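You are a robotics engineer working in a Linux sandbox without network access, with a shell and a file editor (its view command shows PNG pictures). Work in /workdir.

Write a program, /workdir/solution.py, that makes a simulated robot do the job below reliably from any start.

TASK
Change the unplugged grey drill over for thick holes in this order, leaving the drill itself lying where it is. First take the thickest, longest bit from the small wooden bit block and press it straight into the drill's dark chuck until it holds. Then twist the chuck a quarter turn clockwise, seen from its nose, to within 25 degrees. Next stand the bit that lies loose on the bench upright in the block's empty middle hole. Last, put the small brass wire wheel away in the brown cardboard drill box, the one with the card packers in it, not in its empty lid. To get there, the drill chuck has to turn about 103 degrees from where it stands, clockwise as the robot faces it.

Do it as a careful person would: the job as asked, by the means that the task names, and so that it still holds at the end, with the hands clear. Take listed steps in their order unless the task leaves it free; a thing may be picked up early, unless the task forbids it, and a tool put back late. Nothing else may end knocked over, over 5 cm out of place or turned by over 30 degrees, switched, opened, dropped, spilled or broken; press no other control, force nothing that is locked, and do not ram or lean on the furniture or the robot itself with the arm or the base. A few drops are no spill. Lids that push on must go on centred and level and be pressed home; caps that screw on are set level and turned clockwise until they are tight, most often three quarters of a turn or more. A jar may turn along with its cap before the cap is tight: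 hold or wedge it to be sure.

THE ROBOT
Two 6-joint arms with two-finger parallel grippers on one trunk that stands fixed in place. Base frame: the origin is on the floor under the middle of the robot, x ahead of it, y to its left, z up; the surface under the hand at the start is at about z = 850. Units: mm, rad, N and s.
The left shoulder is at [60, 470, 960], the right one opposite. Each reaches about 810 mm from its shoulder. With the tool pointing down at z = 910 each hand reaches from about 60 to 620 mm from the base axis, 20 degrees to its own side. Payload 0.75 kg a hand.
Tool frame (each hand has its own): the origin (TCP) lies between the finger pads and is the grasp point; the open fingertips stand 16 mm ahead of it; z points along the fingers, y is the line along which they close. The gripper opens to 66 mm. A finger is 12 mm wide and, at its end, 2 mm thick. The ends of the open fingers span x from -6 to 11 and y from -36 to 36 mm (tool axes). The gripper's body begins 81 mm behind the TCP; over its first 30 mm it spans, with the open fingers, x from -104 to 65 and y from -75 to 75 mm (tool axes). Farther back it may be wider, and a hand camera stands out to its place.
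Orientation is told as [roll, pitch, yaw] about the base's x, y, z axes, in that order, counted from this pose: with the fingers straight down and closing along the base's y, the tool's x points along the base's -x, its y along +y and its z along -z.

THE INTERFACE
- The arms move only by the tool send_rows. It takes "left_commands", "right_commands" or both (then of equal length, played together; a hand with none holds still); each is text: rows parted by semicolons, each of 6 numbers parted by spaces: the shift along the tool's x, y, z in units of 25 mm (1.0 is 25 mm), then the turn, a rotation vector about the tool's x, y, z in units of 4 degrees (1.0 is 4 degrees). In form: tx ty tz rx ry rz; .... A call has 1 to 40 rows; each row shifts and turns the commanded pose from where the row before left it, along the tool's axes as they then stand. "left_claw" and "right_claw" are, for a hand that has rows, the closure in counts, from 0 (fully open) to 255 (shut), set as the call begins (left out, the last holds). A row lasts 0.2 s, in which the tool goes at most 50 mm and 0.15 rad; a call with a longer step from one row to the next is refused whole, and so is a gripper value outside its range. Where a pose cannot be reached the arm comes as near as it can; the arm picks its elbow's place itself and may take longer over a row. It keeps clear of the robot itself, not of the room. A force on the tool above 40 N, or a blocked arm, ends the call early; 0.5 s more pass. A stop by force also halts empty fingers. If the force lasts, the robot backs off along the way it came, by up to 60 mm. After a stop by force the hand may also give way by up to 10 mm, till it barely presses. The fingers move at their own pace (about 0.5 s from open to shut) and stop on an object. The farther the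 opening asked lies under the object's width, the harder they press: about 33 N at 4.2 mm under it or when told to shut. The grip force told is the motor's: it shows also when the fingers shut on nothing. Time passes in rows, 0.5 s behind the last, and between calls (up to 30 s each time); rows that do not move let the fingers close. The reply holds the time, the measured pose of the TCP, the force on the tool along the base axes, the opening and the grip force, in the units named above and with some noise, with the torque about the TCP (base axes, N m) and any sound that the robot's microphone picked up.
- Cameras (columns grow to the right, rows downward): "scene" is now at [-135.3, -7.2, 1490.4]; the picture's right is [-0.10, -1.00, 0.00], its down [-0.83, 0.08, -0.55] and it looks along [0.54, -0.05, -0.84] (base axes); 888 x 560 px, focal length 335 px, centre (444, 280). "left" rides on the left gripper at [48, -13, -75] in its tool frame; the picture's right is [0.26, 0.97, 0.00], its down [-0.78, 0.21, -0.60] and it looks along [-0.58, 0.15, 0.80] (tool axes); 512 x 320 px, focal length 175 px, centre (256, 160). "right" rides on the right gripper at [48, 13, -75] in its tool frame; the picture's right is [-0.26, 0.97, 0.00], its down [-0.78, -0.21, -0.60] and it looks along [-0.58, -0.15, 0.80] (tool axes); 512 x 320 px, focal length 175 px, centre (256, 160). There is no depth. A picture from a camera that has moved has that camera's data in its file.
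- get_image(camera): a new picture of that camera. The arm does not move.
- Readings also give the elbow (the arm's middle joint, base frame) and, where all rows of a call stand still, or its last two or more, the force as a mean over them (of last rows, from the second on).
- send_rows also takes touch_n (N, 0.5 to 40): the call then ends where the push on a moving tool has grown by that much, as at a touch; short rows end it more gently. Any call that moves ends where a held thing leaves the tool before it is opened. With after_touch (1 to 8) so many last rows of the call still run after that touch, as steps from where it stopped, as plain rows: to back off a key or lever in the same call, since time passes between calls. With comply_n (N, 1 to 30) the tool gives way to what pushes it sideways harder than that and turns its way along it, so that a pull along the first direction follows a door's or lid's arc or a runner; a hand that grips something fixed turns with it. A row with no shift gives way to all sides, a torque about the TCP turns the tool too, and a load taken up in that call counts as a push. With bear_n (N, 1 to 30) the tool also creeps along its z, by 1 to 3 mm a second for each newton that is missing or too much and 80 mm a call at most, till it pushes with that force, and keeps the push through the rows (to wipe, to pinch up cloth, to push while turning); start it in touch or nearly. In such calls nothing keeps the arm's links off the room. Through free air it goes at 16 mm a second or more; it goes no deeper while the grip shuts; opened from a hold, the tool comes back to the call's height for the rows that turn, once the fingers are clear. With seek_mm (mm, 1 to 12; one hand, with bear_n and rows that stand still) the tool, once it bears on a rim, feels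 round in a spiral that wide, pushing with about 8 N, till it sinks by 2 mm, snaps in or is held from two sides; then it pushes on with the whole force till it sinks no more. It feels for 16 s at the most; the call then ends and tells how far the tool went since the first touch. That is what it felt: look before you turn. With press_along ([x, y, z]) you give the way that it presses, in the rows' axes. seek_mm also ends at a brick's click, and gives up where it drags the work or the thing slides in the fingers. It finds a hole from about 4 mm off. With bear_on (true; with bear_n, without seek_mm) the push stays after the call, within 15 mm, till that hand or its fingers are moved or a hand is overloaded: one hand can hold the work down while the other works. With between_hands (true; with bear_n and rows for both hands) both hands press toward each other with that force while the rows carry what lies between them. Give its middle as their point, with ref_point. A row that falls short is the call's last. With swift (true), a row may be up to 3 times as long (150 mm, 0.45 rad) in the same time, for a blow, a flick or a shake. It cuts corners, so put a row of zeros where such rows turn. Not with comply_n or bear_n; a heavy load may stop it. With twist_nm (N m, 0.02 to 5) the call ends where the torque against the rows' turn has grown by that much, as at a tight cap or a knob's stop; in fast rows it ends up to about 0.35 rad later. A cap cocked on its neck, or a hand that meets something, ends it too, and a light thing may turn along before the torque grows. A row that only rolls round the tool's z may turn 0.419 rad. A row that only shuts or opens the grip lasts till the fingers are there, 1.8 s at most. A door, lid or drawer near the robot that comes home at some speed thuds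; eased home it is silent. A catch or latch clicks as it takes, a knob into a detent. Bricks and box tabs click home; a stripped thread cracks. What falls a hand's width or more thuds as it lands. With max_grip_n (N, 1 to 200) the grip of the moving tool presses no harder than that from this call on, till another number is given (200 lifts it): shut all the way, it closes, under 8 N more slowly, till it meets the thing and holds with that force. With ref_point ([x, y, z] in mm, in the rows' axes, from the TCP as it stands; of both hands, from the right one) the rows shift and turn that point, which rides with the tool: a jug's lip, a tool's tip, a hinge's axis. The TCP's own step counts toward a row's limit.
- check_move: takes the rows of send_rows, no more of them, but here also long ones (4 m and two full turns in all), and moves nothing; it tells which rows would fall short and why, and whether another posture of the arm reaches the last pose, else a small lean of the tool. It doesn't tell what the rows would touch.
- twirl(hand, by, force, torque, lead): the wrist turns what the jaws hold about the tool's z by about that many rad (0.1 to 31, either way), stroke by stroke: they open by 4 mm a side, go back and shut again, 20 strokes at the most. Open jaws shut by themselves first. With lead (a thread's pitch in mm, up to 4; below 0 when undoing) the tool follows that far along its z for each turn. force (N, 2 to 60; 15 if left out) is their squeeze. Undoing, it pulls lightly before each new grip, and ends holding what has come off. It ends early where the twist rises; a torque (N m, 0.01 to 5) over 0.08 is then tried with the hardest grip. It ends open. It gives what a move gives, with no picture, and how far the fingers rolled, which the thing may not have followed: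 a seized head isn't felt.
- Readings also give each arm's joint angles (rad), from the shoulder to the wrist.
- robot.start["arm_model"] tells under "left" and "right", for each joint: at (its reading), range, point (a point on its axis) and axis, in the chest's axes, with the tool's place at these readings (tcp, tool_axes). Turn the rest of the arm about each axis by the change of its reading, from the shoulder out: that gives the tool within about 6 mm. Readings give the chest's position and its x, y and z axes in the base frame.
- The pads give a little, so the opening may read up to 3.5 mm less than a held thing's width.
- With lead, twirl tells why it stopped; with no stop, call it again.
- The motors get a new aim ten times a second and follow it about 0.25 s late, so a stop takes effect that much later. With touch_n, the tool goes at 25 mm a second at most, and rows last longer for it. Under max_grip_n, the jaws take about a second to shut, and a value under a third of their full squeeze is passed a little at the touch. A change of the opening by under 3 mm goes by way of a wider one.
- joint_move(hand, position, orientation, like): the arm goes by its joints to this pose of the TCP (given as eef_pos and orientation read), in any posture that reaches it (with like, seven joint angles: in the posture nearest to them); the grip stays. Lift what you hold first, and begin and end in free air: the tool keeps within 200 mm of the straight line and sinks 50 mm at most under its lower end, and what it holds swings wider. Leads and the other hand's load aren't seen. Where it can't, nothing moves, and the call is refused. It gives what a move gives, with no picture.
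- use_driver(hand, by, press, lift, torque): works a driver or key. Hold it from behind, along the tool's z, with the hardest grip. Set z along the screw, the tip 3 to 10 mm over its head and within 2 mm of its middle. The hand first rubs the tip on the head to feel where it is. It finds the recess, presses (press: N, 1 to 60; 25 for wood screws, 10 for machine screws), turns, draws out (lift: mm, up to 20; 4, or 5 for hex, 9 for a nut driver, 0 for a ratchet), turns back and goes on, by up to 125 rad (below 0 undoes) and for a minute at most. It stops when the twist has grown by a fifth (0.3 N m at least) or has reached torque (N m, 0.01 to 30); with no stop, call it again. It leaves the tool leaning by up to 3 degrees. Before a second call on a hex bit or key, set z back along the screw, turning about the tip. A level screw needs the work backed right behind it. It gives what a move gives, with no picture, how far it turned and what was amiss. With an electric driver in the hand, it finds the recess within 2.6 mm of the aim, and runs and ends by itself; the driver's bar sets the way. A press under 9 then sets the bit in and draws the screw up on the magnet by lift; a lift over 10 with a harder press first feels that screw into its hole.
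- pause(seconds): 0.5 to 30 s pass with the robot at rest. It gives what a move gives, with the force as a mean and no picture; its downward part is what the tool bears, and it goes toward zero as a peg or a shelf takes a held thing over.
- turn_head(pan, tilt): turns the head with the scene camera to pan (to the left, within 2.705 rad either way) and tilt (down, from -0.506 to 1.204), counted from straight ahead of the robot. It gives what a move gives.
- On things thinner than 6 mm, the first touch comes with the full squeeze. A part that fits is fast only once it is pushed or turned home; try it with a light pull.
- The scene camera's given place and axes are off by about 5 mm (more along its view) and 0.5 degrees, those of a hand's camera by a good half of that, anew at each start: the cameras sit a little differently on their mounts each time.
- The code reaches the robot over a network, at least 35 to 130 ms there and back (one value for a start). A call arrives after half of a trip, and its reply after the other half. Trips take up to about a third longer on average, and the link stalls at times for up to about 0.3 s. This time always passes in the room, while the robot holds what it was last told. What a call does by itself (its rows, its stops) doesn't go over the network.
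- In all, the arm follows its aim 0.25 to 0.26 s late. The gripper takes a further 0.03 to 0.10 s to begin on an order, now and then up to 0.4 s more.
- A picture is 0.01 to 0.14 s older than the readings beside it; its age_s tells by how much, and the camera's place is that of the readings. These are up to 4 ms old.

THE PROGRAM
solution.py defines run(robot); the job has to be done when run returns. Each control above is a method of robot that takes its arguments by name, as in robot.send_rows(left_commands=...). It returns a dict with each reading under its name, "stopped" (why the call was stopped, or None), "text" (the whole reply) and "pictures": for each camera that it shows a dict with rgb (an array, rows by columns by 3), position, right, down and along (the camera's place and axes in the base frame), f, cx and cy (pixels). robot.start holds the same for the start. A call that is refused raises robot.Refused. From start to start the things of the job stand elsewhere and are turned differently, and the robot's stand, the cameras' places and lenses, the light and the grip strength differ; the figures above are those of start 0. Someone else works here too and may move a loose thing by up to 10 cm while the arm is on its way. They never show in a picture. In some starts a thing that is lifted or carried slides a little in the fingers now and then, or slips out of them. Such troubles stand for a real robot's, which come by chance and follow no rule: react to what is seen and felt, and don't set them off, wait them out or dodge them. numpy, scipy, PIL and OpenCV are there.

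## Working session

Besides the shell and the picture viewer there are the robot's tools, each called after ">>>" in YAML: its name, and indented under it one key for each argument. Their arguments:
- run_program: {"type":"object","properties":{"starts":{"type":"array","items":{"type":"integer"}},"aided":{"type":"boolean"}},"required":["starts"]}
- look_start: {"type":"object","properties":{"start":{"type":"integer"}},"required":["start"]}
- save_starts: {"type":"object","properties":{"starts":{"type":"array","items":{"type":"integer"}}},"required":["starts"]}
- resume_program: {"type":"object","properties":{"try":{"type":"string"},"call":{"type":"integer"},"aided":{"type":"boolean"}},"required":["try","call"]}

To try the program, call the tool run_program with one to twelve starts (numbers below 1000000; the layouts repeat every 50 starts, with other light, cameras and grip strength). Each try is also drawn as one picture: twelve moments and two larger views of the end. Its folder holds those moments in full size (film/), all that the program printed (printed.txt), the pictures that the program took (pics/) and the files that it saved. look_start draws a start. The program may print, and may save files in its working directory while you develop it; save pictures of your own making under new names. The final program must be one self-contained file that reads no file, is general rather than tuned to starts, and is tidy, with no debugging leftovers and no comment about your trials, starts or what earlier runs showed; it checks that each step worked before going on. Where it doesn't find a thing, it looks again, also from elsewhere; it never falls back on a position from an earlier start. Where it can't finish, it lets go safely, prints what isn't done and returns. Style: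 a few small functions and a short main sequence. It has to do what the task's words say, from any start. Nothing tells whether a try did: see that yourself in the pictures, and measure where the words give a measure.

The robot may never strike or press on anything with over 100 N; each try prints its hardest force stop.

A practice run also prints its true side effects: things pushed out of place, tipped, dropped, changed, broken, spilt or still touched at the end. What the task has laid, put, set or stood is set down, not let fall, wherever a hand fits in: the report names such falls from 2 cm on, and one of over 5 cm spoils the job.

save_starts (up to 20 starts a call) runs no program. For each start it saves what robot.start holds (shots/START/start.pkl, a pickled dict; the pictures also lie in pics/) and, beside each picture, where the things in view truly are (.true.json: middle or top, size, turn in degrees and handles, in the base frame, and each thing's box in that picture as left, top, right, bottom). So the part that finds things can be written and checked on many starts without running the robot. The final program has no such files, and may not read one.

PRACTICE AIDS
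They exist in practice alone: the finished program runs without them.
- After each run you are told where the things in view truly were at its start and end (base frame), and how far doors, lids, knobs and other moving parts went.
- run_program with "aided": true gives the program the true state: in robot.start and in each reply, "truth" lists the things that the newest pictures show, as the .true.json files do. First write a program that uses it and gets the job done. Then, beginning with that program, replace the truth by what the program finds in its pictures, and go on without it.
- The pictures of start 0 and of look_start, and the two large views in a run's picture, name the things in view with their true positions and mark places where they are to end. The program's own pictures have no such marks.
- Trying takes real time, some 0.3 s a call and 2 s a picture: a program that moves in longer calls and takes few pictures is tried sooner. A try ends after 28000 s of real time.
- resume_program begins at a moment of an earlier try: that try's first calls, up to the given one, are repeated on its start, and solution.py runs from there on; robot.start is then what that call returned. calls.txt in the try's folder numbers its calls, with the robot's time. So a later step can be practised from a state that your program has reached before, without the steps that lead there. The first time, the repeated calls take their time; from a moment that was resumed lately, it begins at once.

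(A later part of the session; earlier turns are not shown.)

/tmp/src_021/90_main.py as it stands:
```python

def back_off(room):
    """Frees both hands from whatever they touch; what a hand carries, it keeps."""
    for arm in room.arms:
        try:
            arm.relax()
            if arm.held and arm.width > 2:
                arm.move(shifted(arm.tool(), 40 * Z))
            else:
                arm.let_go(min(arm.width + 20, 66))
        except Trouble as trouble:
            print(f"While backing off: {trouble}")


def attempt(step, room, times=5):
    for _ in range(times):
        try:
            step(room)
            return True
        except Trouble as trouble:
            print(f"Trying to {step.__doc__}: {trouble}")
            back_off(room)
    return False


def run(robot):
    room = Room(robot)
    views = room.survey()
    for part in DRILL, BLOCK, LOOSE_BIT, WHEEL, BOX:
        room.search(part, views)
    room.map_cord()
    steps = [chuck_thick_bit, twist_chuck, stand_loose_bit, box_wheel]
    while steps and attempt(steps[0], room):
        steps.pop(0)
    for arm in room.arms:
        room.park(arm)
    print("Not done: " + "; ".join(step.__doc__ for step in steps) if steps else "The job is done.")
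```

```bash
cd /workdir && cat src/20_view.py src/30_parts.py
```

```text
# ----------------------------------------------------------------- cameras

def proper(axes):
    return Rotation.from_matrix(axes).as_matrix()


def camera_pose(picture):
    axes = np.column_stack([picture["right"], picture["down"], picture["along"]])
    return pose(proper(axes), picture["position"])


def blur(image, sigma):
    return cv2.GaussianBlur(image, None, sigma)


def sample(image, pixels, method=cv2.INTER_LINEAR):
    """The image at these pixels, which come in rows and columns; zero outside of it."""
    return cv2.remap(image, np.float32(pixels), None, method)


class View:
    """A picture with the pose of its camera."""

    def __init__(self, picture, arm=None):
        self.rgb, self.arm, self.f = np.asarray(picture["rgb"]), arm, picture["f"]
        self.lens = np.array([[self.f, 0, picture["cx"] - 0.5], [0, self.f, picture["cy"] - 0.5], Z])
        self.pose = self.told = camera_pose(picture)
        self.q = arm.read_joints(self.told @ inv(arm.mount)) if arm else None
        self.matches, self.hands = None, {}

    @property
    def place(self):
        return self.pose[:3, 3]

    def project(self, points):
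        seen = (np.asarray(points) - self.place) @ self.pose[:3, :3] @ self.lens.T
        return np.where(seen[..., 2:] > 5, seen[..., :2] / np.maximum(seen[..., 2:], 5), -1e3)

    def hit(self, pixels, height=BENCH):
        """Where the rays through these pixels reach the given height."""
        rays = np.insert(np.asarray(pixels, float), 2, 1, axis=-1) @ (self.pose[:3, :3] @ inv(self.lens)).T
        return self.place + rays * (height - self.place[2]) / rays[..., 2:]

    def from_above(self, image, height=BENCH):
        """The image laid onto a level plane, one pixel to a millimetre: columns are x, rows y."""
        plane = np.column_stack([X, Y, np.append(AREA_CORNER, height) - self.place])
        warp = self.lens @ self.pose[:3, :3].T @ plane
        flat = cv2.warpPerspective(image, warp, AREA_SIZE, flags=cv2.INTER_LINEAR | cv2.WARP_INVERSE_MAP)
        rows, columns = np.ogrid[:AREA_SIZE[1], :AREA_SIZE[0]]
        flat[warp[2, 0] * columns + warp[2, 1] * rows + warp[2, 2] <= 0] = 0
        return flat

    def riding(self, arm):
        """This view as seen from that arm's tool frame."""
        view = copy(self)
        view.free, view.pose = self.free, inv(arm.tool(self.hands[arm][0])) @ self.pose
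        return view

    def cover(self, pieces):
        """The pixels that these convex pieces take up."""
        mask = np.zeros(self.rgb.shape[:2], np.uint8)
        for piece in pieces:
            ahead = piece[(piece - self.place) @ self.pose[:3, 2] > 5]
            if len(ahead):
                cv2.fillConvexPoly(mask, cv2.convexHull(np.int32(self.project(ahead).round())), 1)
        return mask

    @cached_property
    def free(self):
        """One where the robot does not hide the room, else zero."""
        hidden = self.cover(piece for arm, state in self.hands.items()
                            for piece in arm.pieces(*state)[:4 if arm is self.arm else None])
        return np.float32(cv2.erode(1 - hidden, np.ones((7, 7)), borderValue=0))

    @cached_property
    def shades(self):
        """Lightness and two colour differences, scaled so that edges count alike in all three."""
        red, green, blue = cv2.split(np.sqrt(np.float32(self.rgb) + 4))
        return cv2.merge([green, 4 * (red - green), 3 * (green - blue)])

    @cached_property
    def tints(self):
        """How olive, light, steely and edgy each pixel is, the bench being zero."""
        red, green, blue = cv2.split(blur(np.float32(self.rgb), 0.6))
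        edges = norm(np.hypot(*np.gradient(blur(self.shades, 0.6), axis=(0, 1))))
        tints = cv2.merge([25 * (green - (red + blue) / 2) / (red + 15), 2 * np.log(green + 10),
                           8 * (1.08 * green - red) / (blur(red, 8) + 15), 2 * edges / (blur(edges, 4) + 0.2)])
        return tints - np.median(tints[red > 1.4 * blue + 6], axis=0)

    def grain(self):
        """Features of the bench's surface: their places, pixels and descriptors."""
        red, blue = self.rgb[..., 0].astype(float), self.rgb[..., 2]
        brown = cv2.morphologyEx(np.uint8(red > 1.4 * blue + 6), cv2.MORPH_CLOSE, np.ones((3, 3)))
        mask = cv2.erode(self.from_above(brown), np.ones((9, 9)))
        grey = self.from_above(cv2.cvtColor(self.rgb, cv2.COLOR_RGB2GRAY))
        keys, descriptors = cv2.SIFT_create(contrastThreshold=0.01).detectAndCompute(grey, mask)
        places = np.array([[*(key.pt + AREA_CORNER), BENCH] for key in keys]).reshape(-1, 3)
        return places, self.project(places), descriptors


class Rig:
    """Both arms and the scene camera, calibrated against each other."""

    SCENE_SPREAD = np.repeat([5, 0.01], 3)
    ARM_SPREAD = np.repeat([4, 0.01, 0.015, 0.06, 3, 0.005], 3)

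    def __init__(self, robot):
        self.robot, self.sounds = robot, ""
        self.arms = self.left, self.right = Arm(robot, "left", self.call), Arm(robot, "right", self.call)
        self.errors = np.zeros(42)
        self.views = []
        self.reference = self.reference_grain = None

    def call(self, control, **arguments):
        """Works a control, and notes the readings and sounds in its reply."""
        try:
            reply = getattr(self.robot, control)(**arguments)
        except self.robot.Refused as refusal:
            raise Trouble(refusal) from None
        for arm in self.arms:
            if arm.name + "_eef_pos" in reply:
                arm.note(reply)
        self.sounds += reply.get("heard", "")
        return reply

    def scene(self):
        view = View(self.call("get_image", camera="scene")["pictures"]["scene"])
        if self.reference is None:
            self.reference, self.reference_grain = view, view.grain()
        view.pose = self.reference.pose
        self.keep(view)
        return view

    def look(self, arm):
        self.call("pause", seconds=0.5)
        view = View(self.call("get_image", camera=arm.name)["pictures"][arm.name], arm)
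        arm.q, view.pose = view.q, arm.tool(view.q) @ arm.eye()
        self.keep(view)
        if self.match(view):
            self.calibrate()
        return view

    def keep(self, view):
        view.hands = {arm: (arm.q, arm.width) for arm in self.arms}
        self.views.append(view)

    def match(self, view):
        """Pairs the bench's grain in a hand's picture with that in the scene picture."""
        places, pixels, descriptors = view.grain()
        known_places, known_pixels, known = self.reference_grain
        if len(places) < 20:
            return False
        pairs = np.array([(a.queryIdx, a.trainIdx) for a, b in cv2.BFMatcher().knnMatch(descriptors, known, k=2)
                          if a.distance < 0.8 * b.distance
                          and norm(places[a.queryIdx] - known_places[a.trainIdx]) < 120])
        if len(pairs) < 20:
            return False
        agree = cv2.findHomography(places[pairs[:, 0], :2], known_places[pairs[:, 1], :2], cv2.RANSAC, 1.5)[1]
        pairs = pairs[agree.ravel() > 0]
        if len(pairs) < 20:
            return False
        pairs = pairs[::len(pairs) // 150 + 1]
        view.matches = pixels[pairs[:, 0]], known_pixels[pairs[:, 1]]
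        return True

    def assume(self, errors):
        """Places all views by these errors, which count in units of their usual spread."""
        scene = errors[:6] * self.SCENE_SPREAD
        for view in self.views:
            if view.arm is None:
                view.pose = self.reference.told @ pose(turn(scene[3:]), scene[:3])
        for arm, own in (self.left, errors[6:24]), (self.right, errors[24:]):
            arm.errors = own * self.ARM_SPREAD
            views = [view for view in self.views if view.arm is arm]
            if views:
                for view, camera in zip(views, arm.tool(np.array([view.q for view in views])) @ arm.eye()):
                    view.pose = camera

    def calibrate(self):
        def misfit(errors):
            self.assume(errors)
            gaps = [errors]
            for view in self.views:
                if view.matches:
                    seen = view.hit(view.matches[0])
                    blur = np.hypot(0.4, 0.2 * norm(seen - view.place) ** 2 / (view.place[2] - BENCH) / view.f)
                    gap = (seen - self.reference.hit(view.matches[1]))[:, :2] / blur[:, None]
                    gaps.append((gap / (1 + gap ** 2) ** 0.25).ravel())
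            return np.concatenate(gaps)

        self.errors = least_squares(misfit, self.errors, method="lm", ftol=1e-4, max_nfev=1500).x
        self.assume(self.errors)


# ------------------------------------------------------------------- parts

OLIVE, LIGHT, STEELY, EDGY = range(4)
LYING, LEANING = axes_from(X, Z), axes_from(heading(0, 28 * DEG), Z)
REVERSED = pose(turn(X, np.pi), 0)


def clue(tint, start, end, reach):
    """Seen from above, there is more of this tint along a line than at some reach from it."""
    line = np.linspace(start, end, 6)
    return tint, line, line + reach


def ring_clue(tint, radius, other, squash=1.0, part=(0, 330)):
    ring = heading(np.linspace(*part, 12) * DEG)[:, :2] * (squash, 1)
    return tint, radius * ring, other * ring


class Part:
    """A thing to be found.

    shapes: groups of convex pieces; the edge of each group shows in a picture.
    rests: the ways it can rest, each as height, axes and clues.
    spread: how far it may be shifted and turned, in its own axes, from where the clues put it.
    fluff: convex pieces that take up room but show no edge.
    """

    def __init__(self, name, shapes, rests, spread, fluff=()):
        self.name, self.shapes, self.rests, self.spread = name, shapes, rests, np.array(spread)
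        self.points = np.concatenate([piece for shape in (*shapes, fluff) for piece in shape])
        self.middle = (self.points.min(axis=0) + self.points.max(axis=0)) / 2


def bit(name, radius, length):
    shank, flutes = lathe((0, 0.97 * radius), (-29, 0.97 * radius)), lathe((-29, 0.9 * radius), (3 - length, 0.9 * radius), (-length, 0.3))
    clues = [clue(STEELY, (-4, 0), (8 - length, 0), (0, side * (radius + 3))) for side in (1, -1)]
    clues += [clue(STEELY, (-6, -1), (-16, 1), (22, 0)), clue(STEELY, (6 - length, -1), (16 - length, 1), (-22, 0))]
    part = Part(name, [[shank, flutes]], [(radius, LYING, clues)], (0.3, 3, 4, 0.05, 0.003, 0))
    part.radius, part.length = radius, length
    return part


def hole(x, side):
    return brick((x - side / 2, x + side / 2), (-side / 2, side / 2), (0, 0))


THICK_BIT, LOOSE_BIT = bit("thick bit", 4, 106), bit("loose bit", 3, 94)
CHUCK = [lathe((0, 8.7), (6.5, 8.7)), lathe((6.5, 12.1), (15.5, 12.1)), lathe((15.5, 16.7), (43, 16.3))]
DRILL = Part(
    "drill",
    [[*CHUCK, lathe((43, 15), (49, 26.3), (60, 29.7), (110, 34), (200, 34))]],
    [(30, LYING, [*(clue(OLIVE, (56, 22 * side), (150, 27 * side), (0, 16 * side)) for side in (1, -1)),
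                  *(clue(STEELY, (6, 2 * side), (38, 10 * side), (0, 16 * side)) for side in (1, -1)),
                  clue(LIGHT, (52, -10), (52, 10), (-16, 0)), clue(STEELY, (195, 0), (190, 85), (45, 0))])],
    (6, 3, 6, 0.04, 0.07, 0))
NOSE = Part("chuck", [CHUCK, [lathe((0, 8.7), (0, 8.7))]], [], (1, 1, 1, 0.005, 0.005, 0))
BLOCK = Part(
    "bit block",
    [[brick((-60, 60), (-20, 20), (-30, 0), 6)], [brick((-60, 60), (-20, 20), (0, 0))], [hole(0, 7)],
     [lathe((0, 1.7), (60, 1.7)) - 42 * X]],
    [(30, np.eye(3), [*(clue(LIGHT, (-52, 14 * side), (52, 14 * side), (0, 16 * side)) for side in (1, -1)),
                      *(clue(LIGHT, (54 * side, -14), (54 * side, 14), (16 * side, 0)) for side in (1, -1)),
                      clue(OLIVE, (-52, -10), (52, -10), (0, 50))])],
    (4, 4, 0.5, 0.003, 0.003, 0.05))
WHEEL = Part(
    "wire wheel",
    [[lathe((3, 13.2), (3, 13.2))], [lathe((3, 13.3), (-4, 13.3)), lathe((-4, 3), (-44, 3))]],
    [(44, np.eye(3), [ring_clue(OLIVE, 19, 32, part=(0, 165)), ring_clue(OLIVE, 19, 32, part=(180, 345)),
                      ring_clue(OLIVE, 19, 5), ring_clue(STEELY, 7, 32)]),
     (23, LEANING, [*(clue(OLIVE, (-4, 16 * side), (4, 20 * side), (0, 15 * side)) for side in (1, -1)),
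                    *(clue(STEELY, (-22, 0), (-38, 0), (0, 12 * side)) for side in (1, -1)),
                    ring_clue(OLIVE, 19, 60, squash=0.47)])],
    (3, 3, 2, 0.04, 0.02, 0), [lathe((-2, 24), (2, 24))])
WALLS = np.array([point for point in brick((-104, 104), (-124, 124), (-74, 0), 8)
                  if abs(point[0]) == 104 or abs(point[1]) == 124])
BOX = Part(
    "drill box",
    [[WALLS[WALLS[:, 2] == 0]], [WALLS]],
    [(74, np.eye(3), [*(clue(EDGY, (-90, 124 * side), (90, 124 * side), (0, -10 * side)) for side in (1, -1)),
                      *(clue(EDGY, (104 * side, -110), (104 * side, 110), (-10 * side, 0)) for side in (1, -1))])],
    (3, 3, 1, 0.003, 0.003, 0.03), [brick((-104, 104), (-124, 124), (-74, -74))])


# ------------------------------------------------------------------ seeing

def chart(views, grid):
    """The tints at these points, from all views, the sharpest counting most."""
    total, weights = 0, 1e-6
    for view in views:
        pixels = view.project(grid)
        sharpness = view.f * (view.place - grid)[..., 2] / norm(view.place - grid) ** 2
        weight = (sample(view.free, pixels) * np.clip(sharpness, 0, 0.5) ** 2)[..., None]
        total, weights = total + weight * sample(view.tints, pixels), weights + weight
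    return np.float32(total / weights)


def candidates(part, views, before=(), near=None, count=6):
    """The poses on the bench that best meet the part's clues, leaving out what was there before."""
    found, pad = [], 125
    low, high = ((200, -570), (740, 570)) if near is None else (near[:2] - 170, near[:2] + 170)
    xs, ys = (np.arange(first - 2 * pad, last + 2 * pad, 2) for first, last in zip(low, high))
    for height, axes, clues in part.rests:
        grid = np.stack(np.meshgrid(xs, ys, BENCH + height), axis=-1)[:, :, 0]
        tints = (chart(views, grid) - chart(before, grid)).transpose(2, 0, 1).copy()
        grid = grid[pad:-pad, pad:-pad]
        windows = np.lib.stride_tricks.sliding_window_view(tints, grid.shape[:2], axis=(1, 2))
        for yaw in np.arange(0, 360, 4) * DEG:
            score = 1
            for tint, *lines in clues:
                more, less = np.int32(np.round(np.array(lines) @ turn(Z, yaw)[:2, :2].T / 2)) + pad
                contrast = sum(np.tanh(windows[tint, a[1], a[0]] - windows[tint, b[1], b[0]]) for a, b in zip(more, less))
                score = score * np.maximum(contrast / len(more), 0)
            best = np.unravel_index(score.argmax(), score.shape)
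            found.append((score[best] ** (1 / len(clues)), pose(turn(Z, yaw) @ axes, grid[best])))
    kept = []
    for score, place in sorted(found, key=lambda entry: -entry[0]):
        if all(norm((place - other)[:3, 3]) > 25 or norm(rotvec(place @ inv(other))) > 2.5 for _, other in kept):
            kept.append((score, place))
    return kept[:count]


def tumbles(part, place, eye):
    """Other poses of a fallen part that look much like this one from afar."""
    if part is WHEEL:
        spot = place[:3, 3] + (eye - place[:3, 3]) * (BENCH + 23 - place[2, 3]) / (eye[2] - place[2, 3])
        return pose(turn(Z, np.arange(0, 360, 15) * DEG) @ LEANING, spot)
    if part not in (THICK_BIT, LOOSE_BIT):
        return []
    ends = apply(place, [0 * Z, -part.length * Z])
    raised = [ends + (eye - ends) * (rise / (eye - ends)[:, 2])[:, None] for rise in product(range(0, 61, 12), repeat=2)]
    return [ahead(pose(axes_from(a - b, Z), (a + b) / 2), part.length / 2) for a, b in raised]


def outline(part, place, view):
    """Points of the part that make its edges in this view, and the edges' normals in the picture."""
    points, normals = [np.zeros((0, 3))], [np.zeros((0, 2))]
    for shape in part.shapes:
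        rims = [rim(piece, place, view) for piece in shape]
        for own, (rim_points, rim_normals, _) in enumerate(rims):
            pixels, shown = view.project(apply(place, rim_points)), np.ones(len(rim_points), bool)
            for other, (_, _, sides) in enumerate(rims):
                shown &= other == own or (pixels @ sides[:, :2].T + sides[:, 2]).max(axis=1) > 0.3
            points.append(rim_points[shown])
            normals.append(rim_normals[shown])
    return np.concatenate(points), np.concatenate(normals)


def rim(piece, place, view):
    """Points round a convex piece as the view has it, their normals, and the lines of its sides."""
    pixels = view.project(apply(place, piece))
    near = np.abs(pixels - view.lens[:2, 2]).max(axis=1) < 900
    if near.sum() < 4:
        return np.zeros((0, 3)), np.zeros((0, 2)), Z[None]
    corners = cv2.convexHull(np.float32(pixels[near]), returnPoints=False).ravel()
    corners = piece[near][[*corners, corners[0]]]
    pixels = view.project(apply(place, corners))
    lengths = norm(np.diff(pixels, axis=0)) + 1e-9
    normals = np.diff(pixels, axis=0)[:, ::-1] * (1, -1) / lengths[:, None]
    along = np.interp(np.arange(0.7, lengths.sum(), 2.5), [0, *lengths.cumsum()], np.arange(len(corners)))
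    side = along.astype(int)
    points = corners[side] + (along - side)[:, None] * np.diff(corners, axis=0)[side]
    return points, normals[side], np.column_stack([normals, -(normals * pixels[1:]).sum(axis=1)])


def varied(place, change):
    return place @ pose(turn(change[..., 3:]), change[..., :3])


ACROSS = np.arange(-20, 20.1, 0.25)


def profiles(part, place, view):
    """The picture's edge strength across each outline point, and how these points shift with the pose."""
    points, normals = outline(part, place, view)
    pixels = np.array([view.project(apply(other, points)) for other in varied(place, 1e-4 * np.eye(7, 6))])
    shifts = ((pixels[:6] - pixels[6]) * normals).sum(axis=-1).T / 1e-4
    lines = pixels[6][:, None] + ACROSS[:, None] * normals[:, None]
    if not len(lines):
        return np.zeros((0, len(ACROSS))), shifts
    sideways = normals[:, None, ::-1] * (1, -1)
    shades = sum(sample(view.shades, lines + step * sideways, cv2.INTER_CUBIC) for step in (-1.5, -0.5, 0.5, 1.5))
    free = sample(view.free, lines)
    slopes = ndimage.gaussian_filter1d(shades, 1.5, axis=1, order=1) * free[..., None]
    edges, reddening = norm(slopes), slopes[..., 1]
    outside = np.roll(ndimage.uniform_filter1d(edges, 12, axis=1), -11, axis=1)
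    strength = (1.4 * edges + 0.6 * reddening) / (ndimage.gaussian_filter1d(edges, 6, axis=1) + 2 * outside + 0.6)
    shown = free[:, len(ACROSS) // 2] > 0.5
    return np.where(free > 0.5, strength - 0.35, 0)[shown], shifts[shown]


def climb(score, best, scatter):
    """The peak of a rugged score near best: by drawing ever closer tries, then along each axis."""
    chance = np.random.default_rng(0)
    for _ in range(8):
        tries = chance.multivariate_normal(best, scatter, 300)
        steps = tries[np.argsort(-score(tries))[:25]] - best
        best, scatter = best + steps.mean(axis=0), 0.8 * steps.T @ steps / len(steps) + 0.2 * scatter
    for axis in np.eye(len(best)):
        tries = best + np.outer(np.linspace(-1.3, 1.3, 81) ** 3, axis)
        best = tries[score(tries).argmax()]
    return best


def fit(part, guess, views, spread=None):
    """The pose near the guess at which the part's outlines lie best on the edges in the views."""
    def score(tries):
        columns = np.clip((tries - change) * spread @ shifts.T * 4 + len(ACROSS) / 2, 0, len(ACROSS) - 1)
        return strength[np.arange(len(strength)), columns.astype(int)].sum(axis=1) - 0.5 * norm(tries) ** 2

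    spread, change = part.spread if spread is None else np.array(spread), np.zeros(6)
    for softness, scatter in (8, 1), (3, 0.1), (1, 0.01):
        strength, shifts = map(np.concatenate, zip(*(profiles(part, varied(guess, change * spread), view) for view in views)))
        strength = ndimage.gaussian_filter1d(strength, softness, axis=1)
        change = climb(score, change, scatter * np.eye(6))
    return varied(guess, change * spread)


def clearness(part, place, views):
    """How well the outlines lie on edges: near zero by chance, near one for a true pose."""
    strength = np.concatenate([profiles(part, place, view)[0][:, len(ACROSS) // 2] for view in views])
    return strength.sum() / (len(strength) + 5)


def right_way_round(part, place, views):
    """A bit's pose or its reverse: the one with the shank where the looks change less along the bit."""
    ends, unrest = (place, ahead(place, -part.length) @ REVERSED), np.zeros(2)
    for view in views:
        across = part.radius * unit(np.cross(place[:3, 2], place[:3, 3] - view.place))
        strips = [view.project(apply(end, span(-4 * Z, -26 * Z, 0.5)) + span(-across, across, 1)[:, None]) for end in ends]
        if all(sample(view.free, strip).min() > 0.5 for strip in strips):
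            shades = np.array([sample(view.shades, strip) for strip in strips])
            unrest += norm(ndimage.gaussian_filter1d(shades, 4, axis=2, order=1)).mean(axis=(1, 2))
    if unrest.max() <= 1.2 * unrest.min():
        raise Trouble(f"the ends of the {part.name} cannot be told apart")
    return ends[unrest.argmin()]
```

```bash
cd /workdir && cat src/40_room.py
```

```text
# -------------------------------------------------------------------- room

class Room(Rig):
    """What is known of the things on the bench, and how the hands get about among them."""

    PARK = (250, 450, 0, 0, 0)
    SURVEY = [(330, 400, 0, 20, 0), (460, 380, -60, 0, 20), (480, 230, -170, 20, 0), (390, 80, -150, 15, 0),
              (290, 200, -110, -15, -15), (280, 50, -30, -10, 0), (330, 250, 30, 0, -20)]
    SIGHT = axes_from(Z - 0.15 * X, X)  # where a hand's camera sees past its fingers
    CLEAR = 0.23  # the clearness from which a thing counts as seen

    def __init__(self, robot):
        super().__init__(robot)
        self.places, self.seated, self.before = {}, set(), None
        self.bare = self.clutter = self.cord = np.zeros((0, 3))
        self.front = self.twisted = 0
        self.chance = np.random.default_rng(0)

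    def other(self, arm):
        return self.left if arm is self.right else self.right

    def high_pose(self, arm, x, y, yaw, pitch, roll):
        """A pose well above the bench, mirrored for the right arm."""
        side = 1 if arm is self.left else -1
        axes = Rotation.from_euler("xyz", [side * roll, pitch, side * yaw], degrees=True).as_matrix()
        return pose(axes @ Arm.FINGERS_DOWN, (x, side * y, BENCH + 225))

    def obstacles(self, arm, but=None):
        other = self.other(arm)
        things = self.points_of(set(self.places) - {but})
        load = [apply(other.tool(), piece) for piece in other.load()]
        return cKDTree(np.concatenate([self.clutter, self.cord, *things, *load, *other.pieces(other.q, other.width)]))

    def clearances(self, pieces, tools, obstacles):
        """How far each piece of a hand is from the obstacles and the bench, at each of these poses."""
        result = []
        for piece in pieces:
            points = piece @ tools[:, :3, :3].transpose(0, 2, 1) + tools[:, None, :3, 3]
            bench = np.maximum(points[..., 2] - BENCH, self.front - points[..., 0])
            result.append(np.minimum(obstacles.query(points, distance_upper_bound=50)[0], bench).min(axis=1))
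        return np.array(result)

    def choose(self, options, opening=None, but=None):
        """Of options (cost, arm, poses, ...) the one that is cheapest, with reach and clearance counted in."""
        obstacles = {arm: self.obstacles(arm, but) for arm in self.arms}
        ranked = []
        for cost, arm, tools, *rest in options:
            q = arm.joints(np.array(tools))
            slack = arm.slack(q).min()
            if slack > 0.02 and np.abs(np.diff(q, axis=0)).max(initial=0) < 1:
                strain = 3 * max(1 - slack / 0.3, 0) ** 2 + 0.1 * norm(q[0] - arm.q)
                ranked.append((cost + strain, arm, np.array(tools), *rest))
        least, best = 150, None
        for cost, arm, tools, *rest in sorted(ranked, key=lambda option: option[0]):
            if cost < least:
                pieces = arm.hand(opening or arm.width) + arm.load()
                cost += 10 * np.exp(-self.clearances(pieces, tools, obstacles[arm]).min(axis=1) / 6).sum()
            if cost < least:
                least, best = cost, (arm, tools, *rest)
        if best is None:
            raise Trouble("no pose is both within reach and clear")
        return best

    def travel(self, arm, goal):
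        """Goes to the goal by the joints, the shoulder raised on the way as needed; if stopped, a little way back."""
        obstacles, pieces = self.obstacles(arm), arm.hand(arm.width) + arm.load()
        start, end, up = arm.q, arm.joints(goal), -np.eye(6)[1]
        least, best = np.inf, None
        for first, last in sorted(product((0, 0.12, 0.25, 0.45), repeat=2), key=sum):
            path, cost = arm.path([start + first * up, end + last * up, end]), first + last
            if cost < least:
                cost += 5 * np.exp(-self.clearances(pieces, arm.tool(path), obstacles).min(axis=0)[:-1] / 10).sum()
            if cost < least:
                least, best = cost, path
        try:
            arm.follow(best)
        except Trouble:
            arm.follow(np.array([start, *best[:norm(best - arm.q).argmin()]])[:-4:-1])
            raise

    def park(self, arm):
        self.travel(arm, self.high_pose(arm, *self.PARK))

    def survey(self):
        """Looks over the whole bench with all three cameras."""
        for arm in self.arms:
            self.park(arm)
            arm.relax()
        self.call("turn_head", pan=0, tilt=0.9)
        views = [self.scene()]
        for arm in self.arms:
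            for stop in self.SURVEY:
                arm.follow(arm.path([arm.joints(self.high_pose(arm, *stop))]))
                views.append(self.look(arm))
            self.park(arm)
        if min(sum(view.arm is arm for view in self.views if view.matches) for arm in self.arms) < 4:
            raise Trouble("the bench's grain cannot be made out")
        self.bare = np.concatenate([view.hit(view.matches[0]) for view in self.views if view.matches])
        self.front = np.percentile(self.bare[:, 0], 0.3) - 20
        return views

    def points_of(self, parts):
        return [apply(place, part.points) for part, place in self.places.items() if part in parts]

    def remoteness(self, points, parts=()):
        """How far the points are, seen from above, from bare bench or from these parts."""
        return cKDTree(np.concatenate([self.bare, *self.points_of(parts)])[:, :2]).query(points[:, :2])[0]

    def map_clutter(self):
        """Takes whatever is far from both bare bench and known things to be tall clutter."""
        cells = brick((self.front + 50, 900), (-850, 850), (BENCH, BENCH + 200), 25)
        unknown = cells[self.remoteness(cells, self.places) > 75]
        self.clutter = cells[cKDTree(unknown).query(cells)[0] < 45]

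    def map_cord(self):
        """Finds the cells of space that look like cord from every side."""
        grid = np.float32(np.mgrid[200:800:5, -600:400:5, BENCH + 5:BENCH + 200:5].transpose(1, 2, 3, 0))
        thin = empty = 0
        for view in self.views:
            likeness = cv2.dilate(np.minimum(blur(view.tints[..., OLIVE], 0.7), view.tints[..., STEELY] + 0.3), None)
            narrow = likeness - cv2.morphologyEx(likeness, cv2.MORPH_OPEN, np.ones((17, 17)))
            pixels = view.project(grid.reshape(len(grid), -1, 3))
            empty = empty + sample(view.free * np.clip(2.5 * (1 - likeness), 0, 1), pixels)
            thin = thin + sample(view.free * (narrow > 0.7), pixels)
        cord = ((thin > 2.5) & (empty < 0.95)).reshape(grid.shape[:3])
        strands = ndimage.label(ndimage.binary_dilation(cord), np.ones((3, 3, 3)))[0]
        cord = grid[cord & (np.bincount(strands[cord], minlength=strands.max() + 1) > 60)[strands]]
        things = cKDTree(np.concatenate([self.clutter, *self.points_of(self.places)]))
        self.cord = cord[(things.query(cord)[0] > 10) & (self.remoteness(cord, [DRILL]) < 60)]

    def inspect(self, arm, point, distance, count=2, taken=(), elevations=(50, 65, 80)):
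        """Looks at a point from several sides, other than those already taken."""
        views, taken = [], list(taken)
        for _ in range(count):
            options = []
            for azimuth, elevation, spin in product(range(0, 360, 30), elevations, range(10, 360, 45)):
                side = heading(azimuth * DEG, elevation * DEG)
                axes = axes_from(-side, heading(spin * DEG)) @ self.SIGHT.T
                alike = sum(np.exp(-3 * norm(side - other) ** 2) for other in taken)
                options.append((2 * alike + 0.2 * self.chance.random(), arm, [pose(axes, point + distance * side - axes @ arm.mount[:3, 3])]))
            self.travel(arm, self.choose(options)[1][0])
            views.append(self.look(arm))
            taken.append(unit(views[-1].place - point))
        return views

    def search(self, part, views, guesses, spread=None):
        """Notes the part at the place that these views show best, of guesses that come with a score."""
        self.places.pop(part, None)
        others = cKDTree(np.concatenate([self.clutter, *self.points_of(self.places)]))
        most = 0.45 * self.CLEAR
        for score, guess in guesses:
            if score > most and self.remoteness(apply(guess, part.points), [BOX]).min() < 40:
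                place = fit(part, guess, views, spread)
                score *= clearness(part, place, views)
                if score > most and np.median(others.query(apply(place, part.points))[0]) > 3:
                    most, self.places[part] = score, place
        return part in self.places

    def search_near(self, part, views):
        """Looks for the part round its last place, be it moved or fallen."""
        last = self.places[part]
        spot = apply(last, part.middle)
        if self.search(part, views, candidates(part, views, near=spot)) and self.confirm(part, views):
            return
        fallen = [(0.7, guess) for guess in tumbles(part, last, self.reference.place)]
        fallen += [(score, guess) for view in views for score, place in candidates(part, [view], near=spot)
                   for guess in tumbles(part, place, view.place)]
        self.search(part, views, fallen, (4, 4, 6, 0.07, 0.06, 0))

    def confirm(self, part, views, spread=None):
        """Refines the part's place, and tells whether the views, the last of them too, show it there."""
        place = fit(part, self.places[part], views, spread)
        seen = min(clearness(part, place, views), 1.5 * clearness(part, place, views[-1:])) > self.CLEAR
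        if seen:
            self.places[part] = place
        return seen

    def locate(self, part, arm, distance=190, count=2):
        """Finds the part from close by: near where it was last, else where the scene has changed, else anywhere."""
        for attempt in range(6):
            if attempt in (2, 4):
                views, before = ([self.overview()], [self.before]) if attempt == 2 else (self.survey(), [])
                self.search(part, views, candidates(part, views, before))
            if part in self.places:
                views = self.inspect(arm, apply(self.places[part], part.middle), distance, count)
                if self.confirm(part, views):
                    return views
                if attempt % 2 == 0:
                    self.search_near(part, views)
        raise Trouble(f"the {part.name} is nowhere to be seen")

    def overview(self):
        for arm in self.arms:
            self.park(arm)
        return self.scene()
```

```bash
cd /workdir && cat src/50_job.py
```

```text
# --------------------------------------------------------------------- job

PADS = np.array([2.7, 0, 4])  # the middle of the finger pads
FINGERTIPS = np.array([0.8, 0, 13])
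HOLE_DEPTH, CHUCK_DEPTH = 22, 13
TWIST = 99 * DEG
TWIST_GRIP, TWIST_SINK = 8, 0
SEATS = {THICK_BIT: (DRILL, ahead(np.eye(4), CHUCK_DEPTH)), LOOSE_BIT: (BLOCK, ahead(REVERSED, HOLE_DEPTH))}


def bit_hold(point, slant, reach):
    """A bit through this point of the tool, its shank slanted from the fingers toward the camera."""
    shank = turn(Y, slant * DEG) @ Z
    return pose(axes_from(shank, -Z), point + reach * shank)


def take(room, arm, part, views, holds, opening):
    """Picks up a part by the best of these holds, each a cost and the part's pose in the tool frame."""
    options = []
    for cost, hold in holds:
        goal = room.places[part] @ inv(hold)
        options.append((cost, arm, [ahead(goal, -APPROACH), ahead(goal, -20), goal, shifted(goal, 40 * Z)], hold))
    _, way, hold = room.choose(options, opening, but=part)
    arm.grip(opening)
    room.travel(arm, way[0])
    if not room.confirm(part, [*views, room.look(arm)], (0.5, 0.5, 0.5, 0.01, 0.01, 0)):
        raise Trouble(f"the {part.name} is no longer where it was")
    goal = room.places[part] @ inv(hold)
    arm.move(ahead(goal, -6))
    arm.settle(goal, FINGERTIPS, 0.7, 6)
    if arm.grip(0) < 2:
        raise Trouble(f"the fingers missed the {part.name}")
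    arm.held, arm.hold = part, pose(axes_from(hold[:3, 2], -Z), hold[:3, 3])
    del room.places[part]
    arm.move(shifted(arm.tool(), 40 * Z), 5)


def set_down(room, arm, spots):
    """Lays what the hand holds on its side at the best of these spots."""
    part, opening, options = arm.held, min(arm.width + 18, 66), []
    points = np.concatenate(arm.hand(opening)[:2] + arm.load())
    for spot, yaw, pitch in product(spots, range(0, 360, 15), (0, 20, -20)):
        goal = pose(turn(Z, yaw * DEG) @ turn(Y, pitch * DEG) @ part.rests[-1][1], spot) @ inv(arm.hold)
        goal[2, 3] += spot[2] - apply(goal, points)[:, 2].min()
        tools = [shifted(goal, 100 * Z), shifted(goal, 50 * Z), goal, ahead(goal, -APPROACH)]
        options.append((abs(pitch - 5) / 10 + room.chance.random(), arm, tools))
    _, (above, _, goal, _) = room.choose(options, opening)
    room.travel(arm, above)
    arm.move(shifted(goal, 6 * Z))
    arm.settle(goal, PADS, 1, 3)
    if norm(arm.gap(goal, PADS)) > 8:
        raise Trouble(f"something is in the way of the {part.name}")
    room.places[part] = goal @ arm.hold
    arm.grip(opening)
    arm.withdraw()


def take_lying_bit(room, part):
    views = room.locate(part, room.right, 170)
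    room.places[part] = right_way_round(part, room.places[part], views)
    holds = [(slant / 8, bit_hold(FINGERTIPS, slant, reach)) for slant, reach in ((50, 56), (50, 50), (60, 50), (70, 45))]
    take(room, room.right, part, views, holds, 22)


def take_thick_bit(room):
    """Takes the thick bit from whichever end of the block it stands in, or else from the bench."""
    views = room.locate(BLOCK, room.right, 230, 3)
    stands = []
    for block in room.places[BLOCK], ahead(room.places[BLOCK], 0, np.pi):
        guess = ahead(block @ shifted(REVERSED, 42 * X), HOLE_DEPTH)
        place = fit(THICK_BIT, guess, views, (0.3, 0.3, 0.3, 0.02, 0.02, 0))
        stands.append((clearness(THICK_BIT, place, views), block, place))
    score, block, place = max(stands, key=lambda stand: stand[0])
    if score < room.CLEAR:
        return take_lying_bit(room, THICK_BIT)
    room.places.update({BLOCK: block, THICK_BIT: place})
    room.map_cord()
    holds = [(0, ahead(bit_hold(PADS, 50, 55), 0, spin * DEG)) for spin in range(0, 360, 10)]
    take(room, room.right, THICK_BIT, views, holds, 24)


def take_wheel(room, views):
    """Takes the wheel by its rim, the fingers slanted so that they point down when it lies on its side."""
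    holds = [(cost, pose(turn(Y, slant * DEG), PADS) @ ahead(REVERSED, 0, spin * DEG))
             for slant, cost in ((-60, 2), (-42, 0), (45, 0), (60, 2)) for spin in range(0, 360, 20)]
    take(room, room.left, WHEEL, views, holds, 66)


def in_box(room, part):
    return BOX in room.places and all(np.abs((inv(room.places[BOX]) @ room.places[part])[:2, 3]) < (100, 120))


def side_look(room, count=1):
    """Looks at the end of the bit in the right hand with the left hand, from where the right cannot."""
    arm = room.right
    shank, eye = ahead(arm.tool() @ arm.hold, -10), (arm.tool() @ arm.eye())[:3, 3]
    axis, point = shank[:3, 2], shank[:3, 3]
    sight = axes_from(axis, eye - point)[:, 0]
    return room.inspect(room.left, point, 130, count, 2 * [sight, -sight, axis, -axis], (25, 40, 55))


def gauge(room):
    """Measures with both hands' cameras just how the bit sits in the right hand."""
    arm = room.right
    arm.relax()
    views = [room.look(arm), *side_look(room, 2)]
    riding = [view.riding(arm) for view in views]
    for spread in (5, 2, 8, 0.04, 0.1, 0), (1, 1, 2, 0.02, 0.02, 0):
        arm.hold = fit(arm.held, arm.hold, riding, spread)
    if clearness(arm.held, arm.hold, riding) < room.CLEAR:
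        raise Trouble(f"the {arm.held.name} is not to be made out in the hand")
    return views


def check_hold(arm, view):
    """Raises if the hand's own camera shows that the bit has slid since it was gauged."""
    view = view.riding(arm)
    now = fit(arm.held, arm.hold, [view], (0.3, 1, 4, 0.02, 0.01, 0))
    if norm(view.project(now[:3, 3]) - view.project(arm.hold[:3, 3])) > 3:
        raise Trouble(f"the {arm.held.name} has slid in the fingers")


def check_seated(room, part):
    """Makes sure by sight that a bit sits at full depth in its holder."""
    holder, seat = SEATS[part]
    room.places[part] = room.places[holder] @ seat
    for _ in range(3):
        views = room.inspect(room.right, apply(room.places[part], -28 * Z), 190)
        if not room.confirm(holder, views):
            del room.places[part]
            views = room.locate(holder, room.right, 230)
        room.places[part] = room.places[holder] @ seat
        if room.confirm(part, views, (0.5, 0.5, 2, 0.025, 0.025, 0)):
            return
    room.seated.remove(part)
    raise Trouble(f"the {part.name} does not sit in the {holder.name}")


def press_home(room, roll):
    """Presses the bit in ever harder till it snaps, the left camera watching that the drill stays."""
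    arm, tip, chuck = room.right, room.right.hold[:3, 3], room.places[DRILL]
    room.sounds, depth, force = "", -1, 0
    while force < (22 if depth > 5 else 7) and depth < CHUCK_DEPTH + 12:
        arm.press(ahead(chuck, depth + 2, roll) @ inv(arm.hold), tip, force * chuck[:3, 2])
        before, depth = depth, apply(inv(chuck) @ arm.tool(), tip)[2]
        force += 2 if depth < before + 0.7 else 0.2
        if "snap" in room.sounds:
            break
        room.confirm(DRILL, [room.look(room.left)], (0.2, 1.5, 1.5, 0.01, 0.003, 0))
        if (inv(chuck) @ room.places[DRILL])[2, 3] > 5:
            break
    if "snap" not in room.sounds:
        raise Trouble("the thick bit did not go home in the chuck")


def insert_thick_bit(room):
    """Lines the bit in the right hand up with the chuck, presses it home and lets go."""
    arm = room.right
    views = room.locate(DRILL, room.left, 240, 1)
    room.park(room.left)

    def before_chuck(distance, roll):
        return ahead(room.places[DRILL], -distance, roll) @ inv(arm.hold)

    _, way, roll = room.choose([((roll - 0.5) ** 2, arm, [before_chuck(d, roll) for d in (25, 10, -CHUCK_DEPTH)], roll)
                                for roll in np.arange(0, 50, 5) * DEG])
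    room.travel(arm, shifted(way[0], 20 * Z))
    if not room.confirm(DRILL, views + gauge(room), (1, 2, 2, 0.01, 0.01, 0)):
        raise Trouble("the drill is no longer where it was")
    arm.move(before_chuck(12, roll))
    arm.settle(before_chuck(8, roll), arm.hold[:3, 3], 1.5)
    arm.relax()
    close = [*side_look(room), room.look(arm)]
    check_hold(arm, close[1])
    room.places[DRILL] = fit(NOSE, room.places[DRILL], close)
    if clearness(NOSE, room.places[DRILL], close) < room.CLEAR:
        raise Trouble("the drill is no longer where it was")
    arm.hold = fit(THICK_BIT, arm.hold, [view.riding(arm) for view in close], (0.7, 0.7, 1, 0.01, 0.01, 0))
    arm.settle(before_chuck(1, roll), arm.hold[:3, 3], 0.6, 12)
    press_home(room, roll)
    room.seated.add(THICK_BIT)
    arm.grip(28)
    room.park(room.left)
    arm.withdraw()


def chuck_grip(drill, roll, lean, camera):
    """The fingers across the chuck, rolled clockwise from above, the camera behind (1) or before it (-1)."""
    axes = turn(Z, roll * DEG) @ turn(Y, lean * DEG) @ axes_from(-X, camera * Z)
    return drill @ pose(axes, 28 * Z - axes @ (PADS + 3 * Z))


def plan_stroke(room):
    """The grip on the chuck and the angle of the longest handy stroke toward the whole twist."""
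    rest, options = (TWIST - room.twisted) / DEG, []
    for strokes, first, lean, camera in product(range(1, max(round(rest / 25), 1) + 1), range(-40, 30, 5), (5, 18, 30), (1, -1)):
        last = first + rest / strokes
        if last < 60:
            grips = [chuck_grip(room.places[DRILL], roll, lean, camera) for roll in np.linspace(first, last, 3)]
            tools = [ahead(grips[0], -APPROACH), *grips, ahead(grips[-1], -APPROACH)]
            options.append((2 * strokes + abs(first + last) / 100, room.right, tools, (first, lean, camera), (last - first) * DEG))
    return room.choose(options, 46)[2:]


def twist_stroke(room):
    arm = room.right
    grip, angle = plan_stroke(room)
    arm.grip(46)
    room.travel(arm, ahead(chuck_grip(room.places[DRILL], *grip), -APPROACH))
    if not room.confirm(DRILL, [room.look(arm)], (0.3, 3, 3, 0.03, 0.003, 0)):
        return check_seated(room, THICK_BIT)
    drill = room.places[DRILL]
    arm.move(ahead(chuck_grip(drill, *grip), -3))
    arm.settle(chuck_grip(drill, *grip), PADS, 1.2, 4)
    if not 28 < arm.grip(0, TWIST_GRIP) < 37:
        raise Trouble("the fingers missed the chuck")
    start = arm.tool()
    arc = np.array([about(drill[:3, 3], turn(drill[:3, 2], part)) @ shifted(start, -TWIST_SINK * Z) for part in span(0, angle, 0.05)[1:]])
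    try:
        arm.follow(arm.joints(arc))
    finally:
        room.twisted += rotvec(arm.tool() @ inv(start)) @ drill[:3, 2]
    arm.grip(46)
    arm.withdraw()


def at_hole(room, way, depth, forward, lean, aside=0):
    """The tool pose for the bit leaning to a corner of the middle hole, by the lowest point of its end."""
    corner, spin = way
    lowest = ahead(room.places[BLOCK], 0, corner) @ pose(turn(Y, lean * DEG), (forward, aside, -depth))
    return ahead(lowest @ shifted(REVERSED, -LOOSE_BIT.radius * X), 0, spin) @ inv(room.right.hold)


def dip_into_hole(room, way, aside):
    """Dips the edge of the leaning bit into the hole and draws it to the corner, which centres it."""
    arm, tip = room.right, room.right.hold[:3, 3]
    arm.move(at_hole(room, way, -9, 1.5, 20, aside))
    arm.settle(at_hole(room, way, -6, 1.5, 20, aside), tip, 1.5)
    view = room.look(arm)
    check_hold(arm, view)
    if not room.confirm(BLOCK, [view], (1.5, 1.5, 0.1, 0.001, 0.001, 0.02)):
        raise Trouble("the block is no longer where it was")
    arm.settle(at_hole(room, way, -2, 1.5, 20, aside), tip, 0.6, 10)
    for depth, forward in (1.8, 1.5), (2.2, 3), (2.6, 5), (3, 6.5), (5, 6.5):
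        arm.settle(at_hole(room, way, depth, forward, 20, aside), tip, 0.8, 2)
    return arm.gap(at_hole(room, way, 3.3, 6.5, 20, aside), tip)[2] > 0


def insert_loose_bit(room):
    """Brings the bit in the right hand to the bottom of the middle hole and lets go."""
    arm = room.right
    shown = [(z / 50, arm, [ahead(pose(LYING, (room.front + x, y, BENCH + z)), 0, 30 * DEG) @ inv(arm.hold)])
             for x, y, z in product((120, 160), (-200, -140, -80), (50, 90, 130))]
    room.travel(arm, room.choose(shown)[1][0])
    gauge(room)
    room.park(room.left)
    room.locate(BLOCK, arm, 230)
    options = []
    for way in product(np.arange(0, 360, 15) * DEG, repeat=2):
        tools = [at_hole(room, way, *stop) for stop in ((-35, 0, 20), (4, 6, 20), (HOLE_DEPTH - 3, 6.5, 0))]
        off_corner, off_crosswise = np.cos(2 * way[0]), np.cos(way[1])  # the fingers hold the bit stiffly only crosswise
        options.append((5 * off_corner ** 2 + 6 * abs(off_crosswise), arm, [*tools, ahead(tools[-1], -APPROACH)], way))
    _, tools, way = room.choose(options, 20)
    room.travel(arm, tools[0])
    aside = next((aside for aside in (0, 1.2, -1.2) if dip_into_hole(room, way, aside)), None)
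    if aside is None:
        raise Trouble("the loose bit does not find the hole")
    for depth in 9, HOLE_DEPTH - 3:
        goal = at_hole(room, way, depth, 6.5, 0, aside)
        arm.move(goal, 6)
        arm.settle(goal, arm.hold[:3, 3], 2, 3)
        if arm.gap(goal, arm.hold[:3, 3])[2] < -4:
            raise Trouble("the loose bit does not sink into the hole")
    room.seated.add(LOOSE_BIT)
    arm.grip(20)
    arm.withdraw()
```

```bash
cd /workdir && cat src/90_main.py; cat tools/build.sh; cat exp/e9.py; ls exp tools lib
```

```text
# ------------------------------------------------------------------- steps

def look_round(room):
    """look over the bench"""
    views = room.survey()
    for part in DRILL, BLOCK, LOOSE_BIT, WHEEL, BOX:
        room.search(part, views, candidates(part, views))
    room.map_clutter()
    room.map_cord()


def chuck_thick_bit(room):
    """press the thick bit into the chuck"""
    if THICK_BIT not in room.seated:
        if room.right.held is not THICK_BIT:
            take_thick_bit(room)
        insert_thick_bit(room)
    check_seated(room, THICK_BIT)


def twist_chuck(room):
    """twist the chuck a quarter turn"""
    for _ in range(8):
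        if room.twisted > TWIST - 6 * DEG:
            return check_seated(room, THICK_BIT)
        twist_stroke(room)
    raise Trouble("the chuck does not turn")


def stand_loose_bit(room):
    """stand the loose bit in the block's middle hole"""
    if LOOSE_BIT not in room.seated:
        if room.right.held is not LOOSE_BIT:
            take_lying_bit(room, LOOSE_BIT)
        insert_loose_bit(room)
    check_seated(room, LOOSE_BIT)
    room.park(room.right)


def box_wheel(room):
    """put the wire wheel in the drill box"""
    arm = room.left
    for _ in range(2):
        if arm.held is not WHEEL:
            views = room.locate(WHEEL, arm)
            if in_box(room, WHEEL):
                return
            take_wheel(room, views)
        room.locate(BOX, arm, 280)
        box = room.places[BOX]
        set_down(room, arm, [apply(box, (-np.sign(box[0, 0]) * x, y, -71)) for x in (28, 45) for y in (-30, 0, 30)])
    raise Trouble("the wire wheel is not in the box")


def clear_hands(room):
    """get the hands clear"""
    for arm in room.arms:
        back_off(room, arm)
        if arm.held:
            set_down(room, arm, room.chance.choice(room.bare[room.bare[:, 0] > room.front + 100], 25))
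        room.park(arm)


def back_off(room, arm):
    """Frees a hand from whatever it touches. What it still holds it keeps; what it lost is sought under it."""
    if arm.held and arm.width < 2:
        place, (height, axes, _) = arm.tool() @ arm.hold, arm.held.rests[-1]
        room.places[arm.held] = pose(turn(Z, np.arctan2(*place[1::-1, 2])) @ axes, (*place[:2, 3], BENCH + height))
        arm.grip(20)
    if arm.tool()[2, 3] > BENCH + 120:
        return
    if not arm.held:
        arm.grip(min(arm.width + 20, 66))
        arm.withdraw()
        return
    if arm.held in SEATS:
        arm.move(ahead(arm.tool() @ arm.hold, -20) @ inv(arm.hold), 4)
    arm.move(shifted(arm.tool(), 30 * Z))


def attempt(step, room, times=6):
    for count in range(times):
        try:
            for arm in room.arms if count else ():
                back_off(room, arm)
            step(room)
            room.before = room.scene()
            return True
        except Trouble as trouble:
            print(f"Trying to {step.__doc__}: {trouble}")
    return False


def run(robot):
    room = Room(robot)
    steps = [look_round, chuck_thick_bit, twist_chuck, stand_loose_bit, box_wheel]
    while steps and attempt(steps[0], room):
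        steps.pop(0)
    if not attempt(clear_hands, room):
        steps.append(clear_hands)
    print("Not done: " + "; ".join(step.__doc__ for step in steps) if steps else "The job is done.")
#!/bin/bash
# build.sh [exp/x.py] : program (+ experiment) + tracing;  build.sh final : program alone
cd /workdir; cat src/[0-9]*.py > lib/core.py
if [ "$1" = final ]; then cp lib/core.py solution.py; else cat lib/core.py $1 exp/trace.py > solution.py; fi; python3 -m py_compile solution.py


def drop(room,arm,rec,name):
    part=arm.held;arm.grip(66);room.call('pause',seconds=2);arm.held=part;arm.width=0
    back_off(room,arm);room.overview();say('DROPPED',name,{k:v for k,v in rec.truth[name].items() if k in('centre','yaw','tilt','foot_top_z')})
def extra(room,arm,rec,name):
    arm.grip(30);room.inspect(arm,np.array(rec.truth[name]['centre']),190,3);say('EXTRA views')
def drops(rec):
    room=Room(rec);attempt(look_round,room);home=room.places[WHEEL][:3,3].copy()
    def wheel(room):
        "take wheel"
        take_wheel(room,room.locate(WHEEL,room.left))
    def thick(room):
        "take thick"
        take_thick_bit(room)
    attempt(thick,room,2);arm=room.right
    for k in range(3):
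        if k:
            B=room.places[BLOCK];spot=apply(B,(25,18,75)) if k==1 else np.array([330,-120,BENCH+110])
            room.travel(arm,room.choose([(0,arm,[ahead(pose(turn(Z,y*DEG)@LYING,spot),53)@inv(arm.hold)]) for y in range(0,360,30)])[1][0])
        drop(room,arm,rec,'thick drill bit')
        if not attempt(thick,room,1):
            back_off(room,arm);extra(room,arm,rec,'thick drill bit');break
    attempt(clear_hands,room,2)
    attempt(wheel,room,2);arm=room.left
    for k in range(3):
        if k: room.inspect(arm,np.array([380,home[1],BENCH]),230,1)
        drop(room,arm,rec,'wire wheel')
        if not attempt(wheel,room,1):
            back_off(room,arm);extra(room,arm,rec,'wire wheel');break
    else: attempt(box_wheel,room,2)
def main(rec):
    global TWIST_GRIP,TWIST_SINK
    from rec import layout
    k=layout(rec);print('layout',k)
    if k==7: TWIST_GRIP,TWIST_SINK=15,1.5
    if k in(0,7): return real_run(rec)
    drops(rec)
real_run=run
LIMIT=2700
exp:
common.py
e1.py
e2.py
e3.py
e4.py
e5.py
e6.py
e7.py
e8.py
e9.py
trace.py

lib:
__pycache__
core.py
dev0.py
devtrace.py
ed.py
kin.py
layouts.pkl
off.py
rec.py

tools:
ba0.py
build.sh
find.py
fit0.py
fit1.py
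grid.py
hole.py
mock.py
mont.py
o.sh
press.py
resid.py
seefit.py
stiff.py
summ.py
t1.py
t2.py
track.py
twist.py
```

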